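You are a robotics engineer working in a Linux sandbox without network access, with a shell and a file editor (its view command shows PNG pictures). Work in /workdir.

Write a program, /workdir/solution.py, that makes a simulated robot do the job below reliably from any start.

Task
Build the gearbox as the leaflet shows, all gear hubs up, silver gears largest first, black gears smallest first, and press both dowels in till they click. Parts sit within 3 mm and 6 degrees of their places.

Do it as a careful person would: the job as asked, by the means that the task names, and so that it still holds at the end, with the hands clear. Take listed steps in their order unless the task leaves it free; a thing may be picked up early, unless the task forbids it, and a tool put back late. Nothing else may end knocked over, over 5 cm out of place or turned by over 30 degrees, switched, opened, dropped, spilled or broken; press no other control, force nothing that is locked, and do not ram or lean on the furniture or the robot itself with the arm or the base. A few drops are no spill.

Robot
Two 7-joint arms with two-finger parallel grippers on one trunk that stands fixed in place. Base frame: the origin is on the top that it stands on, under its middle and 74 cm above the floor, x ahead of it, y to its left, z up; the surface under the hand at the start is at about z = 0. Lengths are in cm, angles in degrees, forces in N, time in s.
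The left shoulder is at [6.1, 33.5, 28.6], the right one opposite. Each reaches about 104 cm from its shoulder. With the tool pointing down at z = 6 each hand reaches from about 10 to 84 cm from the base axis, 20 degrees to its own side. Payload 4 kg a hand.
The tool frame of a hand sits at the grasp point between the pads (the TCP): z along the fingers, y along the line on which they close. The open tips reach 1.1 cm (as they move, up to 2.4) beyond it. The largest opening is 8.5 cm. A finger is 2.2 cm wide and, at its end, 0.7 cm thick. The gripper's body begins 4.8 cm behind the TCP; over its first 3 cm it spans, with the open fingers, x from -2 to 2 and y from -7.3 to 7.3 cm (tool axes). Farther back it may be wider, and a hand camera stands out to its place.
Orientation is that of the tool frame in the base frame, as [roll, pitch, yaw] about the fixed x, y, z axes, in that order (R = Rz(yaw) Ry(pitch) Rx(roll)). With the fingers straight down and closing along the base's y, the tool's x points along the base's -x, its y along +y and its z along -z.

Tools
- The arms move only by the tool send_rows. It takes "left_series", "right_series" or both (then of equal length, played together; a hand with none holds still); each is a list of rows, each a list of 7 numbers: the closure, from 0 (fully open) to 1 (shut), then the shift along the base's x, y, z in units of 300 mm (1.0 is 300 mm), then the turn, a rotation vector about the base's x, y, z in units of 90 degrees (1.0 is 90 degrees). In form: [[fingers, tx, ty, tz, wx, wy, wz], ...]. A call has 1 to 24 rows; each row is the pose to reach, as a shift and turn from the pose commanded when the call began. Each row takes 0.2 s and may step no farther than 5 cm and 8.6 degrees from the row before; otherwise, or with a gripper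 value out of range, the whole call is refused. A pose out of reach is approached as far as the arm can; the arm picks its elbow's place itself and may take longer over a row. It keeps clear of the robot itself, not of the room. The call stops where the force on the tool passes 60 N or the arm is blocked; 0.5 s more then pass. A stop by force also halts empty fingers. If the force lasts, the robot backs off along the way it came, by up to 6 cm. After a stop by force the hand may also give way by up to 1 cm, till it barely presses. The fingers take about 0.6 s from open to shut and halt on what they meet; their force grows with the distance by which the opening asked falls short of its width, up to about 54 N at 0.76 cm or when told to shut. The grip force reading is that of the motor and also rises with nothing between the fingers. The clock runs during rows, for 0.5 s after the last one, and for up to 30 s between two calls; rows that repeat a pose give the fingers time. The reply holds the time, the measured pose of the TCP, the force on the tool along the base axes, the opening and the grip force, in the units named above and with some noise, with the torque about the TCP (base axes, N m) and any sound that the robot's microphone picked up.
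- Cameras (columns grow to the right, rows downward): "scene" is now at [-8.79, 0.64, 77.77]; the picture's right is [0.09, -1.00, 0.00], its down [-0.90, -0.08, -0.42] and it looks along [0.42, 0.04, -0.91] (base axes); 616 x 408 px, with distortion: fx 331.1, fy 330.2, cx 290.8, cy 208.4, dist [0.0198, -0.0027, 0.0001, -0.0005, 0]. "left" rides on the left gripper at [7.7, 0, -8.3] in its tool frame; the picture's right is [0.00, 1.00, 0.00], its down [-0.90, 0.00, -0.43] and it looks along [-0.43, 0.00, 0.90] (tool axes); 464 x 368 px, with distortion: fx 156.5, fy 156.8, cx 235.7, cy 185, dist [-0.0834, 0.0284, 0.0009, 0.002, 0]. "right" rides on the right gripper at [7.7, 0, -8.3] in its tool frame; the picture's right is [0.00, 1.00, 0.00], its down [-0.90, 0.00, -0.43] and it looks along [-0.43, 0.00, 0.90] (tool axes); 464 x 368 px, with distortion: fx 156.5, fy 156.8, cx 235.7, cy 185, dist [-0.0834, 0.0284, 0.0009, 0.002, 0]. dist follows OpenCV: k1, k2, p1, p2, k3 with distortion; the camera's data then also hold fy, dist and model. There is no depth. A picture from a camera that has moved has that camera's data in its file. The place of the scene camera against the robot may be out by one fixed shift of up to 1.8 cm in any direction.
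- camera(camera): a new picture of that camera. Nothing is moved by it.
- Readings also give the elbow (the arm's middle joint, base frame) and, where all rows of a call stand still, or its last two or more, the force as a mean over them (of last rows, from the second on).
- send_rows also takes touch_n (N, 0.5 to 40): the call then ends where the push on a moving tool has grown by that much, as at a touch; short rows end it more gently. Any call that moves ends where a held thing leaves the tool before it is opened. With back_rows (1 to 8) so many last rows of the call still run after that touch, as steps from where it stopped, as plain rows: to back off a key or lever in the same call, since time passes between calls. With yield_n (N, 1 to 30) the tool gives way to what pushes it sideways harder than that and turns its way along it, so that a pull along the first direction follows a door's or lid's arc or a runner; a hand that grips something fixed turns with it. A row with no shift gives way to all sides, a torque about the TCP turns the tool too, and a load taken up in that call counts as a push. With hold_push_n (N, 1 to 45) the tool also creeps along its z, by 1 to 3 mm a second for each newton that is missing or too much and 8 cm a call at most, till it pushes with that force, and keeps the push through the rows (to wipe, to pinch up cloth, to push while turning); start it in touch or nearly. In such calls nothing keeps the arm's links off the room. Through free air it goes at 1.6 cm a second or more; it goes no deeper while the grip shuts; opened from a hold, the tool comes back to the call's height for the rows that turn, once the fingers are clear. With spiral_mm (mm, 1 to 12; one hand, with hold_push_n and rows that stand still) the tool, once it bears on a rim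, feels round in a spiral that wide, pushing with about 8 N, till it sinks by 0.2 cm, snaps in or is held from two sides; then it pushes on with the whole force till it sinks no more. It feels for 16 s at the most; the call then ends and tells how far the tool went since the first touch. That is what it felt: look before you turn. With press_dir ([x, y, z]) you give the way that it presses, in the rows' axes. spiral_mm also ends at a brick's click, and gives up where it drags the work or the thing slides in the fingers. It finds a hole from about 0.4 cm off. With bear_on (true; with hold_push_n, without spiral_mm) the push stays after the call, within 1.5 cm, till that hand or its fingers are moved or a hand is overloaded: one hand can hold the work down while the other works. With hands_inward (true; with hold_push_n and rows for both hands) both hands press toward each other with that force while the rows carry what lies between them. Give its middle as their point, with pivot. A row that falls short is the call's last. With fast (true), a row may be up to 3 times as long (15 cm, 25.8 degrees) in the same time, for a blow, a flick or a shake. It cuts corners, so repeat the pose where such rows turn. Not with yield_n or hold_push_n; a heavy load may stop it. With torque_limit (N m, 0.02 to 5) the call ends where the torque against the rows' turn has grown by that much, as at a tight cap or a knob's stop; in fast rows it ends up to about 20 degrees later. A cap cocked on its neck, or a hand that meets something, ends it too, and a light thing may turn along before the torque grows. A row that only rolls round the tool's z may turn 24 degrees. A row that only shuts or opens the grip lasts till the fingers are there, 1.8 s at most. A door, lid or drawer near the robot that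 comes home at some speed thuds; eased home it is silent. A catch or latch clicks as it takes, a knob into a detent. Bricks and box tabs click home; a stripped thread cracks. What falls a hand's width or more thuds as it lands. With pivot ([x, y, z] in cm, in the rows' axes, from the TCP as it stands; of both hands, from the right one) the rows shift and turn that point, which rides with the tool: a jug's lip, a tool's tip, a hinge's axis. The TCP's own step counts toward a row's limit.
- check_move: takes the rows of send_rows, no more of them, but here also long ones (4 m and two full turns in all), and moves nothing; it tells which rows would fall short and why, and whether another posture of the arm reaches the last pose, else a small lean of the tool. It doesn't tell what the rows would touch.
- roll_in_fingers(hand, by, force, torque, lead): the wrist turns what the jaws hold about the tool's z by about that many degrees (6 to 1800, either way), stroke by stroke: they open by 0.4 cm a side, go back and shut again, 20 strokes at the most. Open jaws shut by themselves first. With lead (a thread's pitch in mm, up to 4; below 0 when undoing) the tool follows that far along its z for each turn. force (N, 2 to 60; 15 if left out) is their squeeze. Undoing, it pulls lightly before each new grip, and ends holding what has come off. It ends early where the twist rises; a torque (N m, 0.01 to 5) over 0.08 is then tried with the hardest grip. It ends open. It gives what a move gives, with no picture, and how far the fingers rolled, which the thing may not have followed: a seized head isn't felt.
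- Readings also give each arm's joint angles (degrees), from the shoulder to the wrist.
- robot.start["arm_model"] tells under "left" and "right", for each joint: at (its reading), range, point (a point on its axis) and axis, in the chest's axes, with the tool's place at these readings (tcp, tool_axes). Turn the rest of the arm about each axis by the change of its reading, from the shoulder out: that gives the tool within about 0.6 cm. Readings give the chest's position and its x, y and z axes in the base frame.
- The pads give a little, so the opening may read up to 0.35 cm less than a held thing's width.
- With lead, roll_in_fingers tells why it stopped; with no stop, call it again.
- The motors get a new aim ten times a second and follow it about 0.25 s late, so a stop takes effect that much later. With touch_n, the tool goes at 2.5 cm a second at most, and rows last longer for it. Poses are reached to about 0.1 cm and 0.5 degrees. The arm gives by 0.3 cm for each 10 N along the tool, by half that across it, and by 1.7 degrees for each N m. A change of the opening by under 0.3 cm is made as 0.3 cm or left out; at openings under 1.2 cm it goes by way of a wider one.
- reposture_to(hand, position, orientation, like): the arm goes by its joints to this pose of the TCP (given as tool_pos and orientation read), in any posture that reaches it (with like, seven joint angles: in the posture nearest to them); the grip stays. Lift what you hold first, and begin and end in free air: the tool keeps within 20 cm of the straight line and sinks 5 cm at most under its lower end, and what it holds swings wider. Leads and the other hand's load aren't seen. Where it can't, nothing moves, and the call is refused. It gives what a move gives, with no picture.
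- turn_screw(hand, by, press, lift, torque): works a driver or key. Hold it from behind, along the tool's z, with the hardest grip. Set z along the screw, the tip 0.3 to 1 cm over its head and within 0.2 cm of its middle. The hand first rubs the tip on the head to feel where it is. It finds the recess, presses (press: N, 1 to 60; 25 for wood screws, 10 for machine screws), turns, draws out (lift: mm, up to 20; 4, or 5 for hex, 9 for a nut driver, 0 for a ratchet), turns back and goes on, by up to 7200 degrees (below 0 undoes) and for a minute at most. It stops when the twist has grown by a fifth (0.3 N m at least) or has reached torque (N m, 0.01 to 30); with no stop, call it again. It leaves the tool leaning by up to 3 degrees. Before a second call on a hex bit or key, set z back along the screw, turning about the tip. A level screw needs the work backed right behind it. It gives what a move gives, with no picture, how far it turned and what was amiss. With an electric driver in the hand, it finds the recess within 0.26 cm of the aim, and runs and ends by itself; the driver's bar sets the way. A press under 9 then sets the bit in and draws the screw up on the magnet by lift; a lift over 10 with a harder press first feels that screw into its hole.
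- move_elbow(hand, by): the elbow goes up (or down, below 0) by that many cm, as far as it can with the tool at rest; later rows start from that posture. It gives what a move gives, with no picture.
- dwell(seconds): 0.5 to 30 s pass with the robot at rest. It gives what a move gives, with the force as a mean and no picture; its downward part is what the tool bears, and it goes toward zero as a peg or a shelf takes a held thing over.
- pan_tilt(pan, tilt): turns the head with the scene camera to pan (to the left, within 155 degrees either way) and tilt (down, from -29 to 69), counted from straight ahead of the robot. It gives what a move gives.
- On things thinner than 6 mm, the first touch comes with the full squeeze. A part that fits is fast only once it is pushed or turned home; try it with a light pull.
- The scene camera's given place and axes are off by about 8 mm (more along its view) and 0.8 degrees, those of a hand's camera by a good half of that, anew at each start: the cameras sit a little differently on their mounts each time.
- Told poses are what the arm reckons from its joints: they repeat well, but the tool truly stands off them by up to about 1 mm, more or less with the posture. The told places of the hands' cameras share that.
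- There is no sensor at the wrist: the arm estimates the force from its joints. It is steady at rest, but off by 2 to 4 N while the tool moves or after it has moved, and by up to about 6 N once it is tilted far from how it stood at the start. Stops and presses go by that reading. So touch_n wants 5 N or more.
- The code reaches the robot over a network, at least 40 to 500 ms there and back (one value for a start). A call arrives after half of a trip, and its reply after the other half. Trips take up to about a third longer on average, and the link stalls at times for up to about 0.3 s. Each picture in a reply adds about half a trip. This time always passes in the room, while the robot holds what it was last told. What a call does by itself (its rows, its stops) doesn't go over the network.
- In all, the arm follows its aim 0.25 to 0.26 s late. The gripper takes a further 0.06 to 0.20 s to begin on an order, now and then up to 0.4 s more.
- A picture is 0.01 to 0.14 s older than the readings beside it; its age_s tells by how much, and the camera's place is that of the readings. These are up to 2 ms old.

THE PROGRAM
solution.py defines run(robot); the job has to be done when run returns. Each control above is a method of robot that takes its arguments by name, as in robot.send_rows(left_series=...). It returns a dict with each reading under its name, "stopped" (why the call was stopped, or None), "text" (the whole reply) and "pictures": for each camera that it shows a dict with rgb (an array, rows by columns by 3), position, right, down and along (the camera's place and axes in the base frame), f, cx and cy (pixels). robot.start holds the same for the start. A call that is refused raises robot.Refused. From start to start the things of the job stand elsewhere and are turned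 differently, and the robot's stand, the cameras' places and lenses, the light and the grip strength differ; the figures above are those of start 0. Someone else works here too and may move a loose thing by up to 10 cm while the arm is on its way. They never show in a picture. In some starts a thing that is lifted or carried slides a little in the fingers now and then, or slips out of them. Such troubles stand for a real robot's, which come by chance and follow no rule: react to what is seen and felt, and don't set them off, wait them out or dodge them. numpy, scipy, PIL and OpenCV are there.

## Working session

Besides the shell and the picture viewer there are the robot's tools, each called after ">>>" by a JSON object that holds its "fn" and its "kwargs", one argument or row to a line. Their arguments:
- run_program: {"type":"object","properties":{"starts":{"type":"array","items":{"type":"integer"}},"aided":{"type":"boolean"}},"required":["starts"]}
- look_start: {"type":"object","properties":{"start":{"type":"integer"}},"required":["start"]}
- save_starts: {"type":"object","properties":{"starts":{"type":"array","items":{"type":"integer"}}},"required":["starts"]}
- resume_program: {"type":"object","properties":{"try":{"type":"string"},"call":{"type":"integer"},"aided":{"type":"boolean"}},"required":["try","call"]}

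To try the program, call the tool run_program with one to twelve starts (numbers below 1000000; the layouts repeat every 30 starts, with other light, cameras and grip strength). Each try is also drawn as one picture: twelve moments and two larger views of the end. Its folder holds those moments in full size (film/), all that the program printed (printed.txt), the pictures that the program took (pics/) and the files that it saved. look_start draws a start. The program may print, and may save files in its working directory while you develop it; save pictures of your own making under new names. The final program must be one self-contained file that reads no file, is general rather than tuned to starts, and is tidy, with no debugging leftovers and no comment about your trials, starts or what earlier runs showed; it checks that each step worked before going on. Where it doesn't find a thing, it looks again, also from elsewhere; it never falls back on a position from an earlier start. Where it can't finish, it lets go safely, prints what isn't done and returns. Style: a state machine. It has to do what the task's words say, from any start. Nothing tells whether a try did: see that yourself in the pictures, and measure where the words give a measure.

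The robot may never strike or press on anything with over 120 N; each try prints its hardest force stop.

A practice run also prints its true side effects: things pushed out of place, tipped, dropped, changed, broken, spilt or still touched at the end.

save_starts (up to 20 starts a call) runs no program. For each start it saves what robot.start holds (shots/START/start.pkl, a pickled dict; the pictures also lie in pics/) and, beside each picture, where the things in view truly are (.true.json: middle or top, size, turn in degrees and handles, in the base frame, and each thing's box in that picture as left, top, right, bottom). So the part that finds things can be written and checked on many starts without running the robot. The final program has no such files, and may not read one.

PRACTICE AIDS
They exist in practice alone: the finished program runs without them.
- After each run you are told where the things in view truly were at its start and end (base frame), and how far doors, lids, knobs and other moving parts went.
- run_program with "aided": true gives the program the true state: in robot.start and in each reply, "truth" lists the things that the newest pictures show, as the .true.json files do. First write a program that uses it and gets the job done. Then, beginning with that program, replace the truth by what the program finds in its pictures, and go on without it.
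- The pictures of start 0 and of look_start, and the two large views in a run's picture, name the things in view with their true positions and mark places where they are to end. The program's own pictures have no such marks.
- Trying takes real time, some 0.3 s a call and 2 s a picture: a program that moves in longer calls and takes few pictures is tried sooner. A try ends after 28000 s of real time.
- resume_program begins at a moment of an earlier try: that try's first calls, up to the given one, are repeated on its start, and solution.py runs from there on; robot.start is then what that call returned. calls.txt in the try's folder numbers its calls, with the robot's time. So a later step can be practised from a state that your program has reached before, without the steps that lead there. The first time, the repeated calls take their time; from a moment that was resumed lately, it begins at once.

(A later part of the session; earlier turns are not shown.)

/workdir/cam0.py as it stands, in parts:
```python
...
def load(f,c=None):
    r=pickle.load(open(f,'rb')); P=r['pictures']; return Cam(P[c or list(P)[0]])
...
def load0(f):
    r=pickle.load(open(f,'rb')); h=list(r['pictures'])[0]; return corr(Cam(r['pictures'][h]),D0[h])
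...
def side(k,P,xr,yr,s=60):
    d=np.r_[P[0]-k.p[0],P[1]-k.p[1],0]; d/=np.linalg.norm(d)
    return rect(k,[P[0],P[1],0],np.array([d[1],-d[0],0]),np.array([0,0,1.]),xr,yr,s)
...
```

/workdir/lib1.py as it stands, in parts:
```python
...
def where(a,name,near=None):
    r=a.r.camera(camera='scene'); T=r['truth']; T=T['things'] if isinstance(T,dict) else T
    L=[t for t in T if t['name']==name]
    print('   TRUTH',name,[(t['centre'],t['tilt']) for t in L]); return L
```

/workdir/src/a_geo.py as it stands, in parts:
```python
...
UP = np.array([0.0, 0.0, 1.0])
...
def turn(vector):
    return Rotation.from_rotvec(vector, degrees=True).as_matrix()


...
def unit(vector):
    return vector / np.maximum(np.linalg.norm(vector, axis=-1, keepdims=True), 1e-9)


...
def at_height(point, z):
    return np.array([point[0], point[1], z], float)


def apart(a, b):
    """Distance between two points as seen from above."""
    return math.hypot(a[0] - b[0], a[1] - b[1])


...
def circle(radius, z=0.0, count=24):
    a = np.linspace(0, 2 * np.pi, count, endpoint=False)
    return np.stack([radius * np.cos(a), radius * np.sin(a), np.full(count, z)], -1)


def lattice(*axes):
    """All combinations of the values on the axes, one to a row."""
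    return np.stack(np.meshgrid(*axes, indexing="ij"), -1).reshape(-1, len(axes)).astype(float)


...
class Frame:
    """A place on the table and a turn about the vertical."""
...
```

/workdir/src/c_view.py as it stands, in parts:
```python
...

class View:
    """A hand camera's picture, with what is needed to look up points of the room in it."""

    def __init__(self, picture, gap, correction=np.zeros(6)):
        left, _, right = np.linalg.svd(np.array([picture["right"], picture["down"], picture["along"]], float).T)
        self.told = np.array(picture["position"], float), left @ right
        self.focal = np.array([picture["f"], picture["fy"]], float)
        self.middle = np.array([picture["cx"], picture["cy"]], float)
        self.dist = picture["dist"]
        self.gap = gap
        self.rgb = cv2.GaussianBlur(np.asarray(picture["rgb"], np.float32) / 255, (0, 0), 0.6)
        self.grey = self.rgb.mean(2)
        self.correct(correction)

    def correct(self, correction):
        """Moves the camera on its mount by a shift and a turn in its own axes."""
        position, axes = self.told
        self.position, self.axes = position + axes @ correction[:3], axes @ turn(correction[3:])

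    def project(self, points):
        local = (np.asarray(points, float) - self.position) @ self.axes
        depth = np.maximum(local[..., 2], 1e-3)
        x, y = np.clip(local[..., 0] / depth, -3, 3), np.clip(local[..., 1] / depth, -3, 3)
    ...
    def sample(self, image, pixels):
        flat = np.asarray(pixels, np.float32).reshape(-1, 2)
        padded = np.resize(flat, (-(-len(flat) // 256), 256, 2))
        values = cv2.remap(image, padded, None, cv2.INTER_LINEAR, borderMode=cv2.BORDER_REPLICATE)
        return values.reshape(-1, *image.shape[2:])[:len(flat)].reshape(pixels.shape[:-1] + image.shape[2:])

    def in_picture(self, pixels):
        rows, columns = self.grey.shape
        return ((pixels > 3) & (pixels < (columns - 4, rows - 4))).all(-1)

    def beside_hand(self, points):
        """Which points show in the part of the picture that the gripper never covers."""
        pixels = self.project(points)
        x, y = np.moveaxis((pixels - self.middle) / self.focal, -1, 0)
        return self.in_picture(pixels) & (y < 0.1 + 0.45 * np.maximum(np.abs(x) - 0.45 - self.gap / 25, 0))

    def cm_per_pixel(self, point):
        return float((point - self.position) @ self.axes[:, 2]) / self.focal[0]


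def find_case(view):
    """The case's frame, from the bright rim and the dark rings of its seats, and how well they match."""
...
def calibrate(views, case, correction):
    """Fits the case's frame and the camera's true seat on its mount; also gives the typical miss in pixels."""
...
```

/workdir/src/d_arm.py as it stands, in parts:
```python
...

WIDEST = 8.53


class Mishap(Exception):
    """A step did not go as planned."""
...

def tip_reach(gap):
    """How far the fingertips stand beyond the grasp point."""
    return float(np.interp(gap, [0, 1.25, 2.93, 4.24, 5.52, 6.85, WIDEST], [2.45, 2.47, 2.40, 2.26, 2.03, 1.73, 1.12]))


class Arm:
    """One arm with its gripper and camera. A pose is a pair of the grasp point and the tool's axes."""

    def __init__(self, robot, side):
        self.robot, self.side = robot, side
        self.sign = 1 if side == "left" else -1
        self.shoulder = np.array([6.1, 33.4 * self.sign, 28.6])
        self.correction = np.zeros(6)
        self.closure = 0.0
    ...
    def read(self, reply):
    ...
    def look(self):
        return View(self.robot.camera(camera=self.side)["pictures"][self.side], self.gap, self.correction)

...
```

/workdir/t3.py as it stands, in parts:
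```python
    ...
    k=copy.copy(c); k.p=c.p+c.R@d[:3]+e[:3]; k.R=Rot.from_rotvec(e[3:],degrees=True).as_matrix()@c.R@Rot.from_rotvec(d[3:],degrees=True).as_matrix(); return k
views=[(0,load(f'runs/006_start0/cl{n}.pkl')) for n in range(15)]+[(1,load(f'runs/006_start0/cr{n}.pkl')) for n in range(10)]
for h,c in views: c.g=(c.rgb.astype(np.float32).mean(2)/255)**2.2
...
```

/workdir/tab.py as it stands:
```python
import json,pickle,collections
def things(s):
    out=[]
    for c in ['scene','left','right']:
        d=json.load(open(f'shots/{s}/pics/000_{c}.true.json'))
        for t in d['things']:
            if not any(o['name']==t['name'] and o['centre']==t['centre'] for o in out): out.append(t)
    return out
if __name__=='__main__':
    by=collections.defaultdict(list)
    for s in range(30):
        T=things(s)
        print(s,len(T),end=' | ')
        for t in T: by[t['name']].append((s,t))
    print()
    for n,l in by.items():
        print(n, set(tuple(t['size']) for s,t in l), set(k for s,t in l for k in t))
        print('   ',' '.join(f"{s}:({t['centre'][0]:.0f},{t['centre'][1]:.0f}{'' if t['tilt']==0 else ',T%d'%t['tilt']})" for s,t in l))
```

```bash
cd /workdir; cat > dev.py <<'E'
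import glob,pickle,time,sys,os
exec(''.join(open(f).read() for f in sorted(glob.glob('/workdir/src/[a-g]_*.py'))))
np.set_printoptions(precision=2,suppress=True,linewidth=200)
from tab import things
def loadv(f):
    r=pickle.load(open(f,'rb')); h=list(r['pictures'])[0]; S=r['state']
    v=View(r['pictures'][h],S[h+'_finger_gap']); v.side=h; v.tag=r.get('tag'); v.truth=r.get('truth'); v.file=f; v.state=S
    v.pose=np.array(S[h+'_tool_pos']),Rotation.from_euler('xyz',S[h+'_orientation'],degrees=True).as_matrix()
    return v
def gam(im,g=.7): return np.ascontiguousarray((255*np.clip(im,0,1)**g).astype(np.uint8)[...,::-1])
E
cat > t.py <<'E'
from dev import *
for d in sorted(glob.glob('runs/020*')):
    V=[loadv(f) for f in sorted(glob.glob(d+'/p*.pkl'))]
    for h in ('left','right'):
        vs=[v for v in V if v.side==h]; sc,case=find_case(vs[0]); c=np.zeros(6); t=time.time()
        for k in range(3):
            case,c,e=calibrate(vs[:7] if k else [vs[0],vs[1],vs[6]],case,c); 
            for v in vs: v.correct(c)
            print(d[-2:],h[0],case.origin[:2],round(case.yaw,2),c,round(e,2),end=' | ' if k<2 else '\n') if k else None
        pickle.dump((case.origin,case.yaw,c),open(d+'/'+h+'.cal','wb'))
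print(time.time()-t)
E
python3 t.py
```

```text
36 l [33.49 -2.87] 0.05 [-0.11  0.08 -0.21 -0.23  0.43 -0.03] 0.11 | 36 l [33.48 -2.88] 0.04 [-0.11  0.08 -0.21 -0.23  0.43 -0.02] 0.11
36 r [33.45 -2.89] 0.01 [-0.04 -0.33 -0.02  0.13  0.43  0.41] 0.11 | 36 r [33.45 -2.88] 0.02 [-0.04 -0.33 -0.02  0.13  0.42  0.41] 0.1
37 l [ 33.6  -12.83] 0.01 [-0.21 -0.29  0.07 -0.19  0.52  0.46] 0.11 | 37 l [ 33.6  -12.83] 0.01 [-0.21 -0.29  0.07 -0.19  0.52  0.47] 0.12
37 r [ 33.63 -12.75] -0.05 [ 0.2   0.19 -1.26  0.38 -0.06  0.11] 0.12 | 37 r [ 33.63 -12.76] -0.07 [ 0.2   0.19 -1.25  0.4  -0.06  0.11] 0.13
38 l [28.48 -7.74] -0.05 [ 0.08 -0.11  0.44  0.54  0.27  0.12] 0.1 | 38 l [28.48 -7.74] -0.05 [ 0.08 -0.12  0.44  0.53  0.26  0.11] 0.09
38 r [28.4  -7.75] -0.1 [-0.23 -0.11 -0.33 -0.44  0.38 -0.32] 0.18 | 38 r [28.4  -7.75] -0.1 [-0.23 -0.11 -0.33 -0.44  0.38 -0.32] 0.17
40 l [28.58 -2.63] -0.1 [-0.3   0.47 -0.78 -0.11  0.52  0.34] 0.11 | 40 l [28.58 -2.63] -0.1 [-0.29  0.47 -0.79 -0.12  0.52  0.34] 0.11
40 r [28.53 -2.71] -0.06 [-0.15  0.07 -0.53 -0.08 -0.47 -0.13] 0.14 | 40 r [28.53 -2.71] -0.06 [-0.14  0.08 -0.54 -0.07 -0.49 -0.13] 0.15
48 l [28.48 -2.86] -0.11 [ 0.58 -0.09 -1.01 -0.06  0.06  0.27] 0.1 | 48 l [28.48 -2.86] -0.12 [ 0.59 -0.08 -1.01 -0.05  0.06  0.27] 0.11
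48 r [28.52 -2.85] -0.01 [ 0.2  -0.08  0.36 -0.33  0.11 -0.1 ] 0.12 | 48 r [28.52 -2.85] 0.01 [ 0.2  -0.08  0.36 -0.32  0.12 -0.11] 0.1
52 l [33.43 -2.79] -0.03 [-0.08  0.13 -1.02 -0.27  0.07  0.04] 0.1 | 52 l [33.42 -2.78] -0.03 [-0.07  0.13 -1.01 -0.27  0.07  0.04] 0.11
52 r [33.54 -2.84] -0.29 [-0.   -0.02  0.93  0.05  0.24  0.37] 0.08 | 52 r [33.54 -2.84] -0.28 [-0.01 -0.02  0.92  0.05  0.26  0.37] 0.09
1.0022485256195068
```

```bash
cd /workdir; cat >> dev.py <<'E'
def loadrun(d):
    V=[loadv(f) for f in sorted(glob.glob(d+'/p*.pkl'))]
    for v in V:
        o,y,c=pickle.load(open(f'{d}/{v.side}.cal','rb')); v.correct(c)
    return V,Frame(o,y)
E
cat > t.py <<'E'
from dev import *
out=[]
for s in (36,37,38):
    V,case=loadrun(f'runs/020_start{s}'); V=[v for v in V if v.tag!='cal']
    G=lattice(np.arange(72,-8,-.2),np.arange(65,-65,-.2),[1.0]).reshape(400,-1,3)
    F=[];W=[];C=[]
    for v in V:
        ok=v.beside_hand(G); px=v.project(G); c=v.sample(v.rgb,px)
        d=G-v.position; slope=np.hypot(d[...,0],d[...,1])/-d[...,2]; ok&=slope<1.2
        L=np.log(c+.03); ch=np.stack([L[...,1]-L[...,0],L[...,1]-L[...,2]],-1)
        cand=ok&(ch.min(-1)>.1); m=np.median(ch[cand],0); lum=np.median(c[cand],0)
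        f=np.linalg.norm(ch-m,axis=-1)/np.linalg.norm(m)
        F.append(np.where(ok,f,9)); W.append(np.where(ok,slope,9)); C.append(c/lum*[.3,.42,.33])
        if s==36 or v is V[0]: print(s,v.side,m,lum,np.median(f[cand]).round(3))
    F=np.array(F);W=np.array(W);C=np.array(C)
    best=np.take_along_axis(C,W.argmin(0)[None,...,None],0)[0]*(W.min(0)<9)[...,None]
    out.append(np.hstack([gam(best),gam(np.repeat(F.min(0)[...,None],3,2),1)]))
cv2.imwrite('v/a.png',np.vstack(out))
E
python3 t.py
```

```text
36 left [0.24 0.24] [0.25 0.32 0.25] 0.071
36 left [0.24 0.23] [0.26 0.34 0.26] 0.064
36 left [0.24 0.23] [0.26 0.34 0.26] 0.071
36 left [0.23 0.23] [0.25 0.32 0.25] 0.073
36 left [0.23 0.24] [0.25 0.33 0.25] 0.067
36 left [0.24 0.23] [0.26 0.34 0.27] 0.06
36 left [0.24 0.24] [0.29 0.38 0.29] 0.062
36 left [0.25 0.24] [0.25 0.32 0.25] 0.061
36 right [0.32 0.18] [0.27 0.38 0.31] 0.059
36 right [0.32 0.19] [0.24 0.34 0.28] 0.063
36 right [0.32 0.19] [0.27 0.38 0.31] 0.061
36 right [0.32 0.19] [0.26 0.37 0.3 ] 0.066
36 right [0.32 0.19] [0.25 0.36 0.29] 0.06
36 right [0.31 0.18] [0.26 0.37 0.3 ] 0.054
36 right [0.32 0.19] [0.24 0.35 0.28] 0.067
36 right [0.32 0.19] [0.24 0.34 0.28] 0.064
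37 left [0.23 0.23] [0.38 0.48 0.37] 0.055
38 left [0.21 0.25] [0.26 0.32 0.24] 0.057
```

View /workdir/v/a.png

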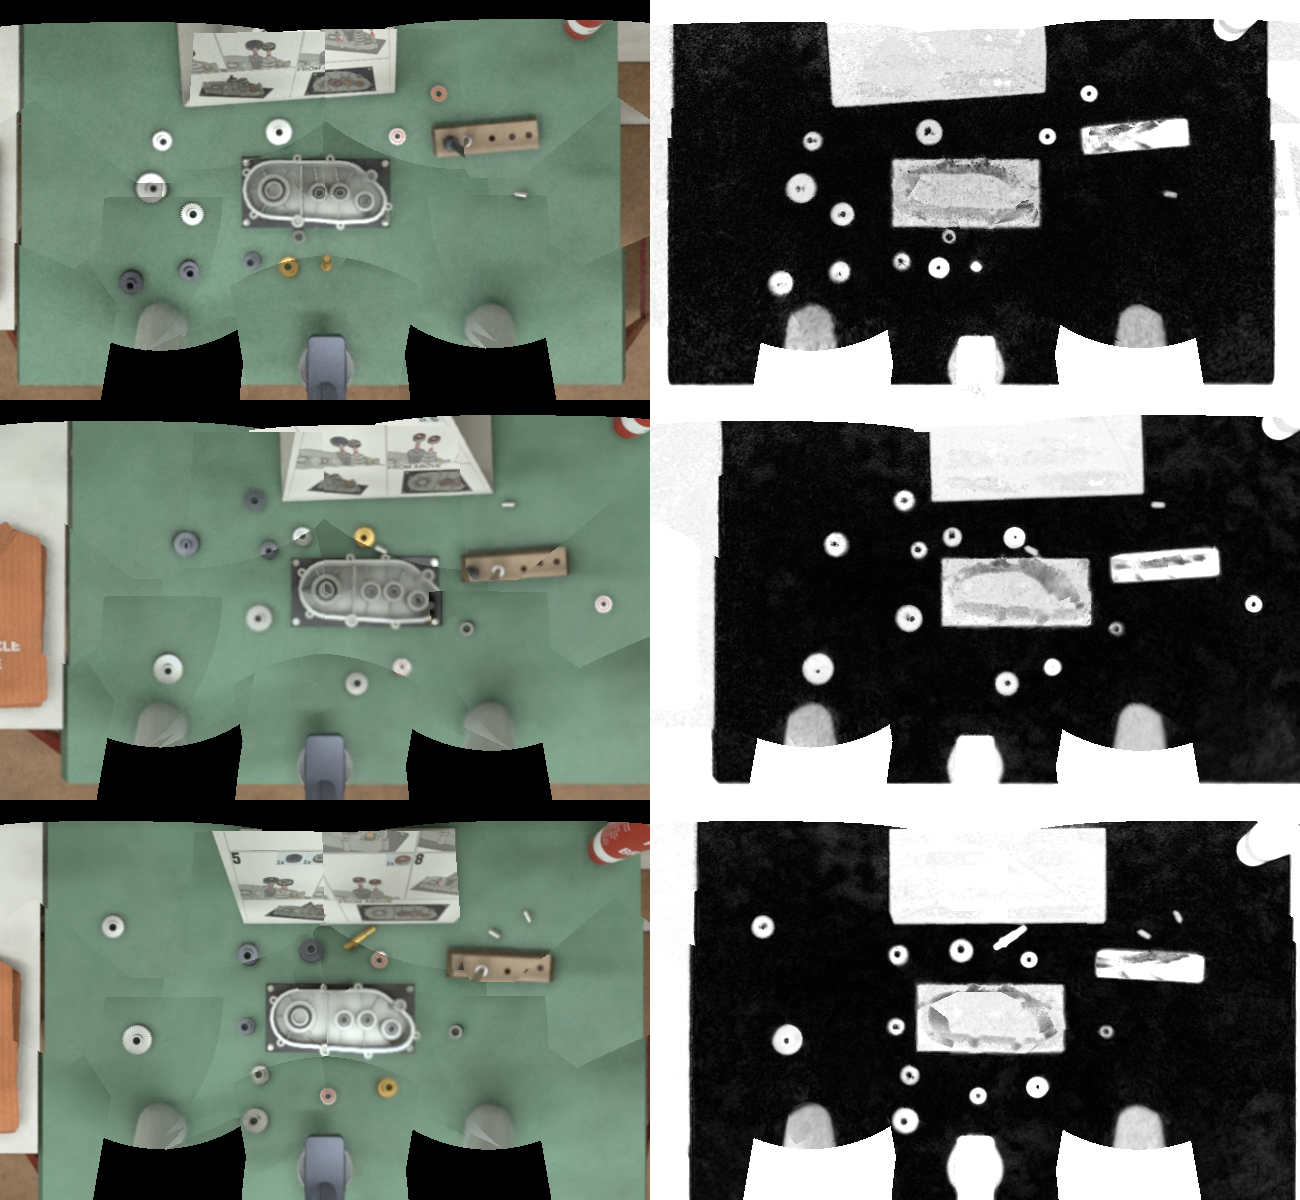

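```bash
cd /workdir; cat > t.py <<'E'
from dev import *
import cam0
L=[]
for f,P in (('sh0',(39.5,-19.3)),('sh1',(39.5,-19.3)),('sh2',(39.5,-19.3)),('sh1',(37.9,-24)),('sh2',(37.9,-24)),('sh3',(26.5,-29.1)),('sh4',(26.5,-29.1))):
    k=cam0.load0(f'runs/007_start0/{f}.pkl'); L.append(cam0.side(k,P,(-2.5,2.5),(-.5,13.5),36)); print(k.p)
A=np.hstack(L); B=[]
for s,P in ((36,(28.9,-11.9,1.7)),(37,(28.5,-21,4.6))):
    V,case=loadrun(f'runs/020_start{s}'); P=np.array(P)
    V=sorted([v for v in V if v.beside_hand(P)],key=lambda v:np.linalg.norm(v.position-P))[:7]; row=[]
    for v in V:
        G=P+lattice(np.arange(3,-3,-1/30),np.arange(3,-3,-1/30),[0]).reshape(180,-1,3); row.append(gam(v.sample(v.rgb,v.project(G))))
    B.append(np.hstack(row+[row[0]*0]*(7-len(row))))
cv2.imwrite('v/a.png',np.vstack([A]+B))
E
python3 t.py
```

```text
[ 30.5  -19.46  28.43]
[ 22.38 -21.34  20.57]
[ 37.96 -14.01  28.57]
[ 22.38 -21.34  20.57]
[ 37.96 -14.01  28.57]
[ 50.9  -24.69  18.49]
[ 40.84 -31.57  14.43]
```

View /workdir/v/a.png

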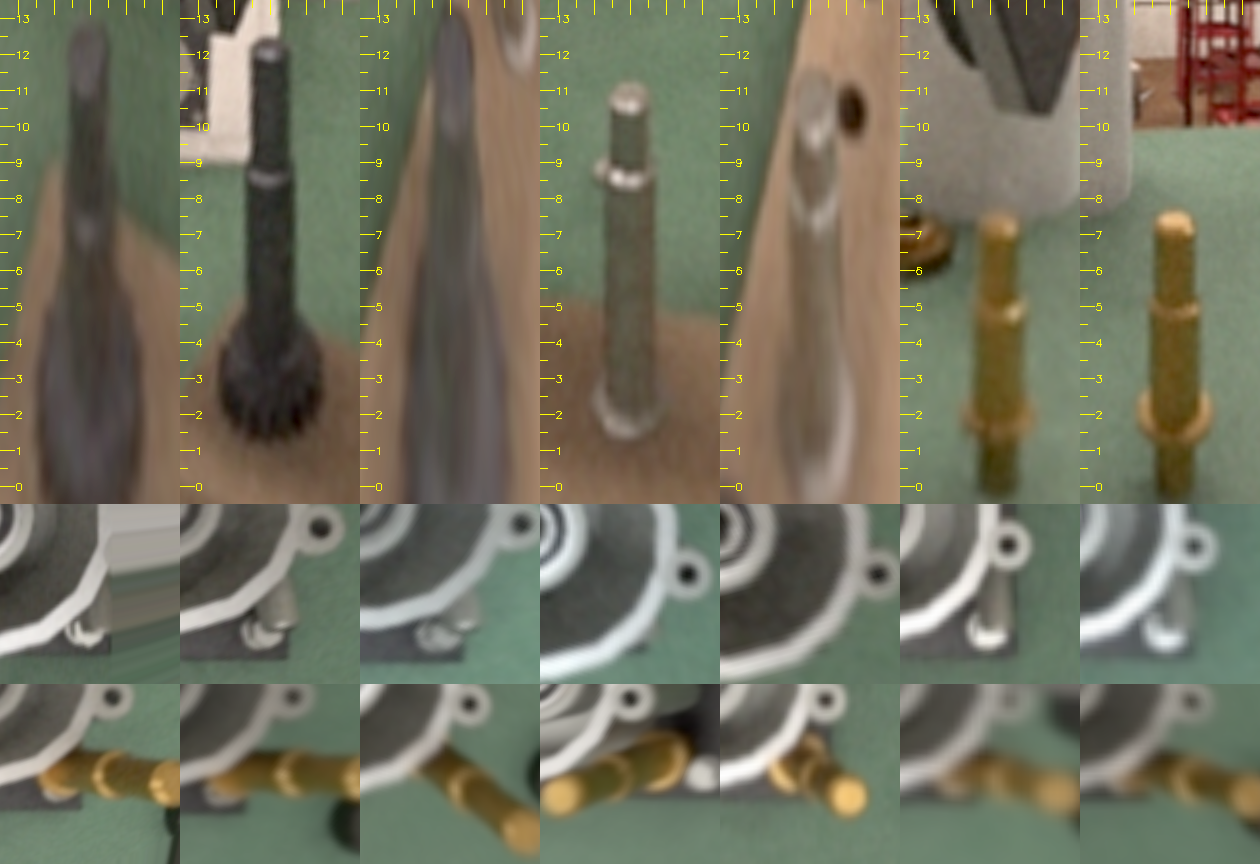

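```bash
cd /workdir/src; cat >> b_model.py <<'E'
@dataclass(frozen=True)
class Kind:
    """A part as a stack of discs, each a radius and the height of its top, and where it belongs."""
    name: str
    form: str
    colour: str
    discs: tuple
    bore: float
    place: str
    seated: float

    @property
    def length(self):
        return self.discs[-1][1]

    @property
    def radius(self):
        return max(radius for radius, _ in self.discs)

    def radius_at(self, heights):
        radii, tops = zip(*self.discs)
        return np.append(radii, 0)[np.searchsorted(tops, heights)] * (np.asarray(heights) >= 0)


def shaft(name, colour, collar, shoulder, length, place):
    return Kind(name, "shaft", colour, ((0.58, 1.9), collar, (0.7, shoulder), (0.58, length)), 0, place, 2.33)


def gear(name, colour, diameter, place, seated):
    return Kind(name, "gear", colour, ((diameter / 2, 1.0), (1.125, 1.6)), 0.73, place, seated)


def bearing(place):
    return Kind("sealed bearing", "bearing", "orange", ((1.6, 1.0),), 0.62, place, 10.9)


def dowel(place):
    return Kind("hollow dowel", "dowel", "silver", ((0.6, 2.4),), 0.38, place, 5.2)


# The leaflet's steps 2 to 8; within a step the order is free.
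STEPS = [
    [shaft("short kick spindle", "brass", (1.05, 2.15), 5.1, 7.5, "kick"),
     shaft("silver layshaft", "silver", (1.05, 2.15), 8.57, 10.5, "lay"),
     shaft("black mainshaft", "black", (1.3, 3.75), 8.57, 11.9, "main")],
    [gear("kick pinion", "brass", 3.7, "kick", 4.5), gear("largest silver gear", "silver", 5.6, "lay", 4.5)],
    [Kind("kick ratchet", "ring", "black", ((1.4, 1.0),), 0.73, "kick", 6.1),
     gear("small black gear", "black", 3.3, "main", 6.1), gear("large silver gear", "silver", 4.9, "lay", 6.1)],
    [gear("medium black gear", "black", 4.0, "main", 7.7), gear("medium silver gear", "silver", 4.2, "lay", 7.7)],
    [gear("large black gear", "black", 4.7, "main", 9.3), gear("small silver gear", "silver", 3.5, "lay", 9.3)],
    [bearing("main"), bearing("lay")],
    [dowel("near boss"), dowel("far boss")],
]
KINDS = [kind for step in STEPS for kind in step]


@dataclass
class Part:
    """A part somewhere: the middle of its lower end, and its axis from there to the upper end."""
    kind: Kind
    foot: np.ndarray
    axis: np.ndarray

    def at(self, height):
        return self.foot + self.axis * height

    @property
    def middle(self):
        return self.at(self.kind.length / 2)

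    def moved(self, shift, rotation=np.eye(3)):
        """The part shifted, and turned about its middle."""
        axis = rotation @ self.axis
        return Part(self.kind, self.middle + shift - axis * self.kind.length / 2, axis)

    def across(self, toward):
        """Two unit vectors square to the axis, the first as near to the given direction as it can be."""
        toward = toward + np.array([1e-4, 2e-4, 0])
        first = unit(toward - self.axis * (toward @ self.axis))
        return first, np.cross(self.axis, first)

    def skin(self, spacing=0.3):
        """Points all over its outside."""
        frame, bottom, points = np.array([*self.across(UP), self.axis]), 0.0, []
        for radius, top in self.kind.discs:
            count = math.ceil(2 * math.pi * radius / spacing)
            points += [circle(radius, z, count) for z in np.linspace(bottom, top, math.ceil((top - bottom) / spacing) + 1)]
            points += [circle(r, z, count) for r in np.arange(0, radius, spacing) for z in (bottom, top)]
            bottom = top
        return self.foot + np.concatenate(points) @ frame

    def hides(self, points, eye):
        """Which points it hides from the eye."""
        depths = np.r_[0.12:1:0.12, 1:self.kind.length + 2 * self.kind.radius:0.25]
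        ray = points[..., None, :] + unit(eye - points)[..., None, :] * depths[:, None] - self.foot
        height = ray @ self.axis
        off = np.linalg.norm(ray - height[..., None] * self.axis, axis=-1)
        return ((off < self.kind.radius_at(height) - 0.03) & (off >= self.kind.bore)).any(-1)

    def edges(self, eye):
        """Its edges and outlines as the eye sees them, in short pieces of five points each."""
        near, aside = self.across(eye - self.middle)
        kind, pieces, bottom = self.kind, [], 0.0

        def on_skin(radius, angle, height):
            return self.foot + radius * (np.cos(angle)[:, None] * near + np.sin(angle)[:, None] * aside) + height[:, None] * self.axis

        def add_circle(radius, height):
            count = 12 if radius > 1.2 else 8 if radius > 0.65 else 6
            pieces.extend(on_skin(radius, (k + np.linspace(-0.4, 0.4, 5)) * 2 * np.pi / count, np.full(5, height))
                          for k in range(count))

        for radius, top in kind.discs:
            radius -= 0.12 * (radius > 1.2 and kind.form in ("gear", "shaft"))      # half way down the teeth
            add_circle(radius, bottom)
            add_circle(radius, top)
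            distance = (eye - self.middle) @ near
            if distance > 2 * radius and top - bottom > 0.8:
                count, graze = math.ceil((top - bottom) / 1.3), math.acos(radius / distance)
                pieces.extend(on_skin(radius, np.full(5, side * graze), bottom + (k + np.linspace(0.1, 0.9, 5)) * (top - bottom) / count)
                              for k in range(count) for side in (-1, 1))
            bottom = top
        upper_end = kind.length * ((eye - self.middle) @ self.axis > 0)
        for radius in (kind.bore,) * (kind.bore > 0) + (0.9, 1.3) * (kind.form == "bearing"):
            add_circle(radius, upper_end)
        pieces = np.array(pieces)
        return pieces[~self.hides(pieces, eye).any(1)]


def standing(kind, point, up=1):
    """The part on end at a point of whatever bears it."""
    return Part(kind, np.array(point, float) + UP * kind.length * (up < 0), UP * up)


def lying(kind, middle, direction):
    """The part on its side on the table; a shaft rests on its collar and its upper end."""
    radius, top = max(kind.discs)
    slope = (kind.discs[-1][0] - radius) / (kind.length - top) if kind.form == "shaft" else 0.0
    axis = unit(np.array([math.cos(math.radians(direction)), math.sin(math.radians(direction)), slope]))
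    middle = at_height(middle, radius + axis[2] * (kind.length / 2 - top))
    return Part(kind, middle - axis * kind.length / 2, axis)


E
python3 - <<'E'
s=open('c_view.py').read()
s=s.replace('''    def __init__(self, picture, gap, correction=np.zeros(6)):''','''    def __init__(self, picture, pose, gap, correction):''')
s=s.replace('''        self.gap = gap
''','''        self.pose, self.gap = pose, gap
''')
s=s.replace('''        self.grey = self.rgb.mean(2)
''','''        self.grey = self.rgb.mean(2)
        tone = np.log(self.rgb + 0.03)
        hue = np.stack([tone[..., 1] - tone[..., 0], tone[..., 1] - tone[..., 2]], -1)
        green = (hue[..., 0] > 0.1) & (hue[..., 1] > 0.05) & (self.grey > 0.12)
        self.mat = np.median(self.rgb[green], 0) if green.sum() > 500 else np.array(MAT)
        mat_hue = np.log((self.mat[1] + 0.03) / (self.mat[[0, 2]] + 0.03))
        self.oddness = (np.linalg.norm(hue - mat_hue, axis=-1) / np.linalg.norm(mat_hue)).astype(np.float32)
        self.colour = (self.rgb * MAT / self.mat).astype(np.float32)
        tone = np.log(self.colour + 0.1)
        self.features = (tone + 1.5 * (tone - tone.mean(2, keepdims=True))).astype(np.float32)
''')
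s=s.replace('''class View:''','''MAT = (0.27, 0.37, 0.29)     # the green mat's colour; every picture is balanced on it


class View:''')
s=s.replace('''    def cm_per_pixel(''','''    def behind_hand(self, points):
        """Which points the gripper hides, or are out of the picture."""
        position, axes = self.pose
        start, eye = (points - position) @ axes, (self.position - position) @ axes
        hidden = ~self.in_picture(self.project(points))
        for corners, half_width in hand_prisms(self.gap):
            sides = np.roll(corners, -1, 0) - corners
            normals = unit(np.c_[np.zeros(len(sides)), sides[:, 1], -sides[:, 0]])
            limits = (normals[:, 1:] * corners).sum(1)
            normals, limits = np.r_[normals, [[1, 0, 0], [-1, 0, 0]]], np.r_[limits, half_width, half_width] + 0.12
            room, rate = limits - start @ normals.T, (eye - start) @ normals.T
            crossing = room / np.where(np.abs(rate) < 1e-9, 1e-9, rate)
            enters, leaves = np.where(rate < 0, crossing, 0).max(-1), np.where(rate >= 0, crossing, 1).min(-1)
            hidden |= np.maximum(enters, 0) < np.minimum(leaves, 1)
        return hidden

    def cm_per_pixel(''')
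s+='''def edge_match(view, pieces, width):
    """How strongly the colour changes across pieces of edge (..., piece, point, 3): 0 for none, up to 1."""
    pixels = view.project(pieces)
    along = unit(np.gradient(pixels, axis=-2))
    step = width * np.stack([along[..., 1], -along[..., 0]], -1)
    change = (view.sample(view.features, pixels + step) - view.sample(view.features, pixels - step)).mean(-2)
    strength = np.linalg.norm(change, axis=-1)
    return strength / (strength + 0.3)


def fit(part, views, freedoms, hidden=None):
    """The part shifted and turned till its edges lie on those in the pictures, and how well they then match.

    Each freedom is a shift and a turn (six numbers): the most by which the part may be off in that way.
    """
    freedoms, score = np.array(freedoms, float), 0.0
    pixel = min(view.cm_per_pixel(part.middle) for view in views)
    lever = math.hypot(part.kind.length / 2, part.kind.radius)
    spans = (np.linalg.norm(freedoms[:, :3], axis=1) + np.radians(np.linalg.norm(freedoms[:, 3:], axis=1)) * lever) / pixel
    most = {1: 40, 2: 14, 3: 6}.get(len(freedoms), 2)
    while True:
        counts = np.clip(np.ceil(spans), 3 if most > 2 else 2, most)
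        moves = lattice(*[np.arange(-n, n + 1) / n for n in counts]) @ freedoms
        rotations, total, count = turn(moves[:, 3:]), 0, 0
        for view in views:
            pieces = part.edges(view.position)
            pieces = pieces[~view.behind_hand(pieces).any(1)]
            if hidden is not None:
                pieces = pieces[~hidden(pieces, view.position).any(1)]
            if len(pieces):
                placed = (pieces - part.middle).reshape(-1, 3) @ rotations.transpose(0, 2, 1) + part.middle + moves[:, None, :3]
                width = max(1.0, 0.7 * (spans / counts).max())
                total += edge_match(view, placed.reshape(len(moves), *pieces.shape), width).sum(1)
                count += len(pieces)
        if count < 5:
            return part, 0.0
        best = np.argmax(total)
        part, score = part.moved(moves[best, :3], rotations[best]), float(total[best] / count)
        if (spans / counts).max() < 0.2:
            return part, score
        shrink = np.minimum(1.3 / counts, 0.6)
        freedoms, spans = freedoms * shrink[:, None], spans * shrink


def slide(direction, by):
    return np.r_[np.array(direction) * by, 0, 0, 0]


def swivel(axis, by):
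    return np.r_[0, 0, 0, np.array(axis) * by]


def on_table(by):
    return [slide((1, 0, 0), by), slide((0, 1, 0), by)]


'''
open('c_view.py','w').write(s)
s=open('d_arm.py').read()
i=s.index('def tip_reach'); j=s.index('class Arm:')
tip=s[i:j]; s=s[:i]+s[j:]
s=s.replace('WIDEST = 8.53\n\n\n','').replace('self.side], self.gap, self.correction)','self.side], self.pose, self.gap, self.correction)')
open('d_arm.py','w').write(s)
open('b_model.py','a').write('''# ---------------------------------------------------------------- the gripper's shape

WIDEST = 8.53
PALM = 4.8


'''+tip+'''def hand_prisms(gap):
    """Pads, links and palm in the tool's axes: each an anticlockwise outline in y and z, and its half width in x."""
    inner, tip = gap / 2, tip_reach(gap)
    pad = [(inner, tip), (inner, tip - 3.9), (inner + 1.3, tip - 3.9), (inner + 1.3, tip - 0.7), (inner + 0.7, tip)]
    link = [(inner + 0.1, tip - 3.9), (0.9, -8), (4, -10), (5.8 + gap * 0.18, -7.4), (inner + 2.9, tip - 4.3)]
    palm = [(-2, -PALM), (-4.3, -7), (-4.3, -10), (4.3, -10), (4.3, -7), (2, -PALM)]
    fingers = [(np.array(pad), 1.1), (np.array(link), 1.9)]
    return fingers + [(outline[::-1] * (-1, 1), width) for outline, width in fingers] + [(np.array(palm), 2.0)]


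def hand_points(gap):
    """Points on the outside of the gripper, its camera and the wrist, in the tool's axes."""
    points = []
    for corners, half_width in hand_prisms(gap):
        for a, b in zip(corners, np.roll(corners, -1, 0)):
            line = np.linspace(a, b, math.ceil(np.linalg.norm(b - a) / 0.7), endpoint=False)
            points += [np.c_[np.full(len(line), x), line] for x in np.linspace(-half_width, half_width, 4)]
    points += [circle(3.8, z, 24) for z in np.arange(-10, -20, -1.5)] + [circle(4.7, z, 16) for z in range(-20, -36, -3)]
    points.append(lattice([6.2, 7, 7.9, 8.8, 9.6], [-1.5, -0.75, 0, 0.75, 1.5], [-8.1, -11.5]))
    points.append(lattice([4.2, 5.2], [-0.5, 0.5], [-10.3]))
    points.append(lattice([4, 6, 8.4], np.linspace(-4.6, 4.6, 9), [-13.2, -17.5]))
    points.append(lattice([-5.2], [-2, 0, 2], [-8.5, -12]))
    return np.concatenate(points)


''')
E
cd ..; sed -i "s/v=View(r\['pictures'\]\[h\],S\[h+'_finger_gap'\]);/pose=np.array(S[h+'_tool_pos']),Rotation.from_euler('xyz',S[h+'_orientation'],degrees=True).as_matrix(); v=View(r['pictures'][h],pose,S[h+'_finger_gap'],np.zeros(6));/" dev.py
cat > t.py <<'E'
from dev import *
import collections
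K={k.name:k for k in KINDS}; R=collections.defaultdict(list); t0=time.time()
for s in (36,37,38,40,48,52):
    V,case=loadrun(f'runs/020_start{s}'); V=[v for v in V if v.tag!='cal']
    for t in things(s%30):
        k=K[t['name']]; c=np.array(t['centre'])
        if k.form in('shaft','dowel'): continue
        vs=sorted([v for v in V if v.beside_hand(c)],key=lambda v:apart(v.position,c))[:3]
        p,sc=fit(standing(k,at_height(c+[.3,-.2,0],0)),vs,on_table(.7))
        rr=np.arange(1.2,3.2,.02); pts=np.stack([circle(r,1,48) for r in rr])+p.foot
        prof=0
        for v in vs[:2]:
            pcs=pts.reshape(len(rr),8,6,3); prof=prof+edge_match(v,pcs,.8).mean(1)
        ring=np.concatenate([circle(r,1) for r in np.linspace(1.0,max(k.radius-.45,1.15),3)])+p.foot
        col=np.array([np.median(v.sample(v.colour,v.project(ring)),0) for v in vs]); m=np.log(col+.02).mean(0)
        R[k.name].append((np.linalg.norm((p.middle-c)[:2]),sc,k.radius-rr[prof.argmax()],np.exp(m.mean()),m[0]-m[1],m[1]-m[2]))
print(time.time()-t0)
for n,l in R.items(): l=np.array(l); print(f'{n:20}',' '.join(f'[{a:.2f} {b:.2f}]' for a,b in zip(l.min(0),l.max(0))))
E
python3 t.py
```

```text
4.66859245300293
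largest silver gear  [0.09 0.28] [0.56 0.66] [-0.18 -0.08] [0.56 0.97] [-0.06 0.01] [-0.00 0.04]
large silver gear    [0.08 0.21] [0.55 0.61] [-0.13 -0.03] [0.41 0.67] [-0.01 0.01] [0.04 0.08]
medium silver gear   [0.04 0.23] [0.55 0.62] [-0.14 -0.04] [0.50 0.91] [-0.02 -0.00] [0.02 0.06]
small silver gear    [0.03 0.27] [0.52 0.65] [-0.19 0.01] [0.46 0.66] [-0.02 0.00] [0.03 0.06]
small black gear     [0.06 0.26] [0.46 0.62] [-0.29 0.45] [0.22 0.30] [-0.05 -0.01] [-0.06 -0.03]
medium black gear    [0.06 0.23] [0.49 0.62] [-0.02 0.80] [0.22 0.33] [-0.04 -0.03] [-0.06 -0.04]
large black gear     [0.07 0.22] [0.49 0.61] [-0.17 1.15] [0.20 0.32] [-0.04 -0.01] [-0.06 -0.03]
kick pinion          [0.05 0.25] [0.56 0.68] [-0.19 -0.13] [0.33 0.43] [0.23 0.27] [0.66 0.77]
kick ratchet         [0.03 0.20] [0.53 0.68] [-0.08 0.08] [0.18 0.39] [-0.14 -0.03] [0.08 0.17]
sealed bearing       [0.08 0.21] [0.55 0.73] [-0.10 0.30] [0.36 0.53] [0.22 0.50] [0.11 0.30]
```

```bash
cd /workdir; python3 - <<'E'
s=open('src/c_view.py').read()
s=s.replace('''        tone = np.log(self.colour + 0.1)
        self.features = (tone + 1.5 * (tone - tone.mean(2, keepdims=True))).astype(np.float32)
''','''        self.features = self.colour + 2 * (self.colour - self.colour.mean(2, keepdims=True))
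''').replace('strength + 0.3','strength + 0.25')
open('src/c_view.py','w').write(s)
E
sed -i 's/rr=np.arange(1.2,3.2,.02)/rr=np.arange(k.radius-.4,3.2,.02)/; s/R\[k.name\].append((np.linalg.norm((p.middle-c)\[:2\]),/R[k.name].append((*(p.middle-c)[:2],/' t.py; python3 t.py
```

```text
4.933804512023926
largest silver gear  [-0.07 0.24] [-0.12 0.11] [0.47 0.63] [-0.10 -0.02] [0.56 0.97] [-0.06 0.01] [-0.00 0.04]
large silver gear    [-0.02 0.17] [-0.14 0.14] [0.41 0.54] [-0.08 -0.02] [0.41 0.67] [-0.01 0.01] [0.04 0.08]
medium silver gear   [0.02 0.17] [-0.17 0.15] [0.49 0.61] [-0.06 -0.00] [0.50 0.91] [-0.02 -0.00] [0.02 0.06]
small silver gear    [-0.02 0.19] [-0.12 0.19] [0.42 0.59] [-0.10 0.02] [0.46 0.66] [-0.02 0.00] [0.03 0.06]
small black gear     [-0.03 0.16] [-0.06 0.25] [0.27 0.44] [-0.04 0.04] [0.22 0.30] [-0.05 -0.02] [-0.06 -0.03]
medium black gear    [-0.09 0.19] [-0.16 0.11] [0.28 0.44] [-0.22 0.04] [0.22 0.33] [-0.05 -0.03] [-0.05 -0.04]
large black gear     [-0.01 0.19] [-0.20 0.15] [0.26 0.42] [-0.18 0.02] [0.20 0.32] [-0.04 -0.01] [-0.06 -0.03]
kick pinion          [-0.08 0.22] [-0.09 0.25] [0.43 0.54] [-0.10 -0.06] [0.33 0.43] [0.23 0.27] [0.66 0.76]
kick ratchet         [-0.13 0.02] [-0.20 0.13] [0.33 0.43] [-0.02 0.02] [0.18 0.39] [-0.14 -0.03] [0.08 0.17]
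sealed bearing       [-0.15 0.13] [-0.14 0.19] [0.44 0.63] [-0.04 0.24] [0.36 0.53] [0.22 0.50] [0.11 0.30]
```

```bash
cd /workdir; python3 - <<'E'
s=open('src/b_model.py').read()
s=s.replace('''            radius -= 0.12 * (radius > 1.2 and kind.form in ("gear", "shaft"))      # half way down the teeth
''','')
open('src/b_model.py','w').write(s)
E
python3 t.py | cut -c1-62; cat > t2.py <<'E'
from dev import *
# polar unwrap of gears from near-vertical close views, start 0
vs=[loadv(f'runs/006_start0/cl{n}.pkl') if 0 else None for n in range(1)]
def L(f):
    r=pickle.load(open(f,'rb')); h=list(r['pictures'])[0]; return View(r['pictures'][h],(np.zeros(3),np.eye(3)),0,np.array([0.11,0.09,-0.13,-0.03,0.15,0.61]))
out=[]
for n,c in (('gL',(32.8,23.9)),('gS',(42.2,47.6)),('bL',(28.6,44.3))):
    row=[]
    for i in range(4):
        v=L(f'runs/007_start0/{n}{i}.pkl'); k=[k for k in KINDS if k.name=={'gL':'largest silver gear','gS':'small silver gear','bL':'large black gear'}[n]][0]
        v.behind_hand=lambda p:np.zeros(p.shape[:-1],bool)
        p,sc=fit(standing(k,at_height(c,0)),[v],on_table(.5)); print(n,i,v.position-p.foot,p.foot[:2]-c,round(sc,2))
        m=v.project(p.middle); S=5; im=cv2.warpAffine(v.rgb,np.array([[S,0,165-S*m[0]],[0,S,165-S*m[1]]]),(330,330),flags=cv2.INTER_CUBIC); im=gam(im)
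        for q in ((v.project(p.edges(v.position))-m)*S+165).reshape(-1,2)[::2]: cv2.circle(im,tuple(q.round().astype(int).tolist()),1,(0,0,255),-1)
        row.append(im)
    out.append(np.hstack(row))
cv2.imwrite('v/a.png',np.vstack(out))
E
python3 t2.py
```

```text
4.949253797531128
largest silver gear  [-0.08 0.19] [-0.20 0.22] [0.50 0.63] [-0
large silver gear    [-0.01 0.17] [-0.17 0.23] [0.42 0.55] [-0
medium silver gear   [0.04 0.17] [-0.15 0.15] [0.49 0.62] [-0.
small silver gear    [-0.08 0.22] [-0.12 0.25] [0.45 0.60] [-0
small black gear     [-0.03 0.11] [-0.06 0.15] [0.29 0.45] [-0
medium black gear    [-0.12 0.19] [-0.16 0.11] [0.30 0.44] [-0
large black gear     [-0.04 0.19] [-0.20 0.15] [0.26 0.42] [-0
kick pinion          [-0.08 0.22] [-0.09 0.25] [0.46 0.57] [-0
kick ratchet         [-0.13 0.02] [-0.20 0.13] [0.33 0.43] [-0
sealed bearing       [-0.15 0.13] [-0.14 0.19] [0.44 0.63] [-0
gL 0 [ 7.18 -2.59 13.48] [0.02 0.  ] 0.47
gL 1 [ 2.    5.37 13.43] [-0.02  0.05] 0.49
gL 2 [-2.69 -7.06 13.44] [0.04 0.06] 0.43
gL 3 [10.41 -3.71  7.05] [ 0.09 -0.02] 0.47
gS 0 [ 2.48  0.85 13.37] [0.03 0.1 ] 0.37
gS 1 [-1.93  5.28 13.48] [0.05 0.15] 0.32
gS 2 [ 2.75 -7.21 13.45] [0.   0.15] 0.61
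gS 3 [10.33  3.96  7.03] [0.06 0.13] 0.53
bL 0 [ 6.88  3.19 13.39] [0.04 0.2 ] 0.39
bL 1 [-2.37  5.04 13.39] [0.04 0.27] 0.24
bL 2 [ 3.34 -7.03 13.5 ] [-0.04  0.18] 0.44
bL 3 [9.96 4.71 6.97] [0.07 0.18] 0.43
```

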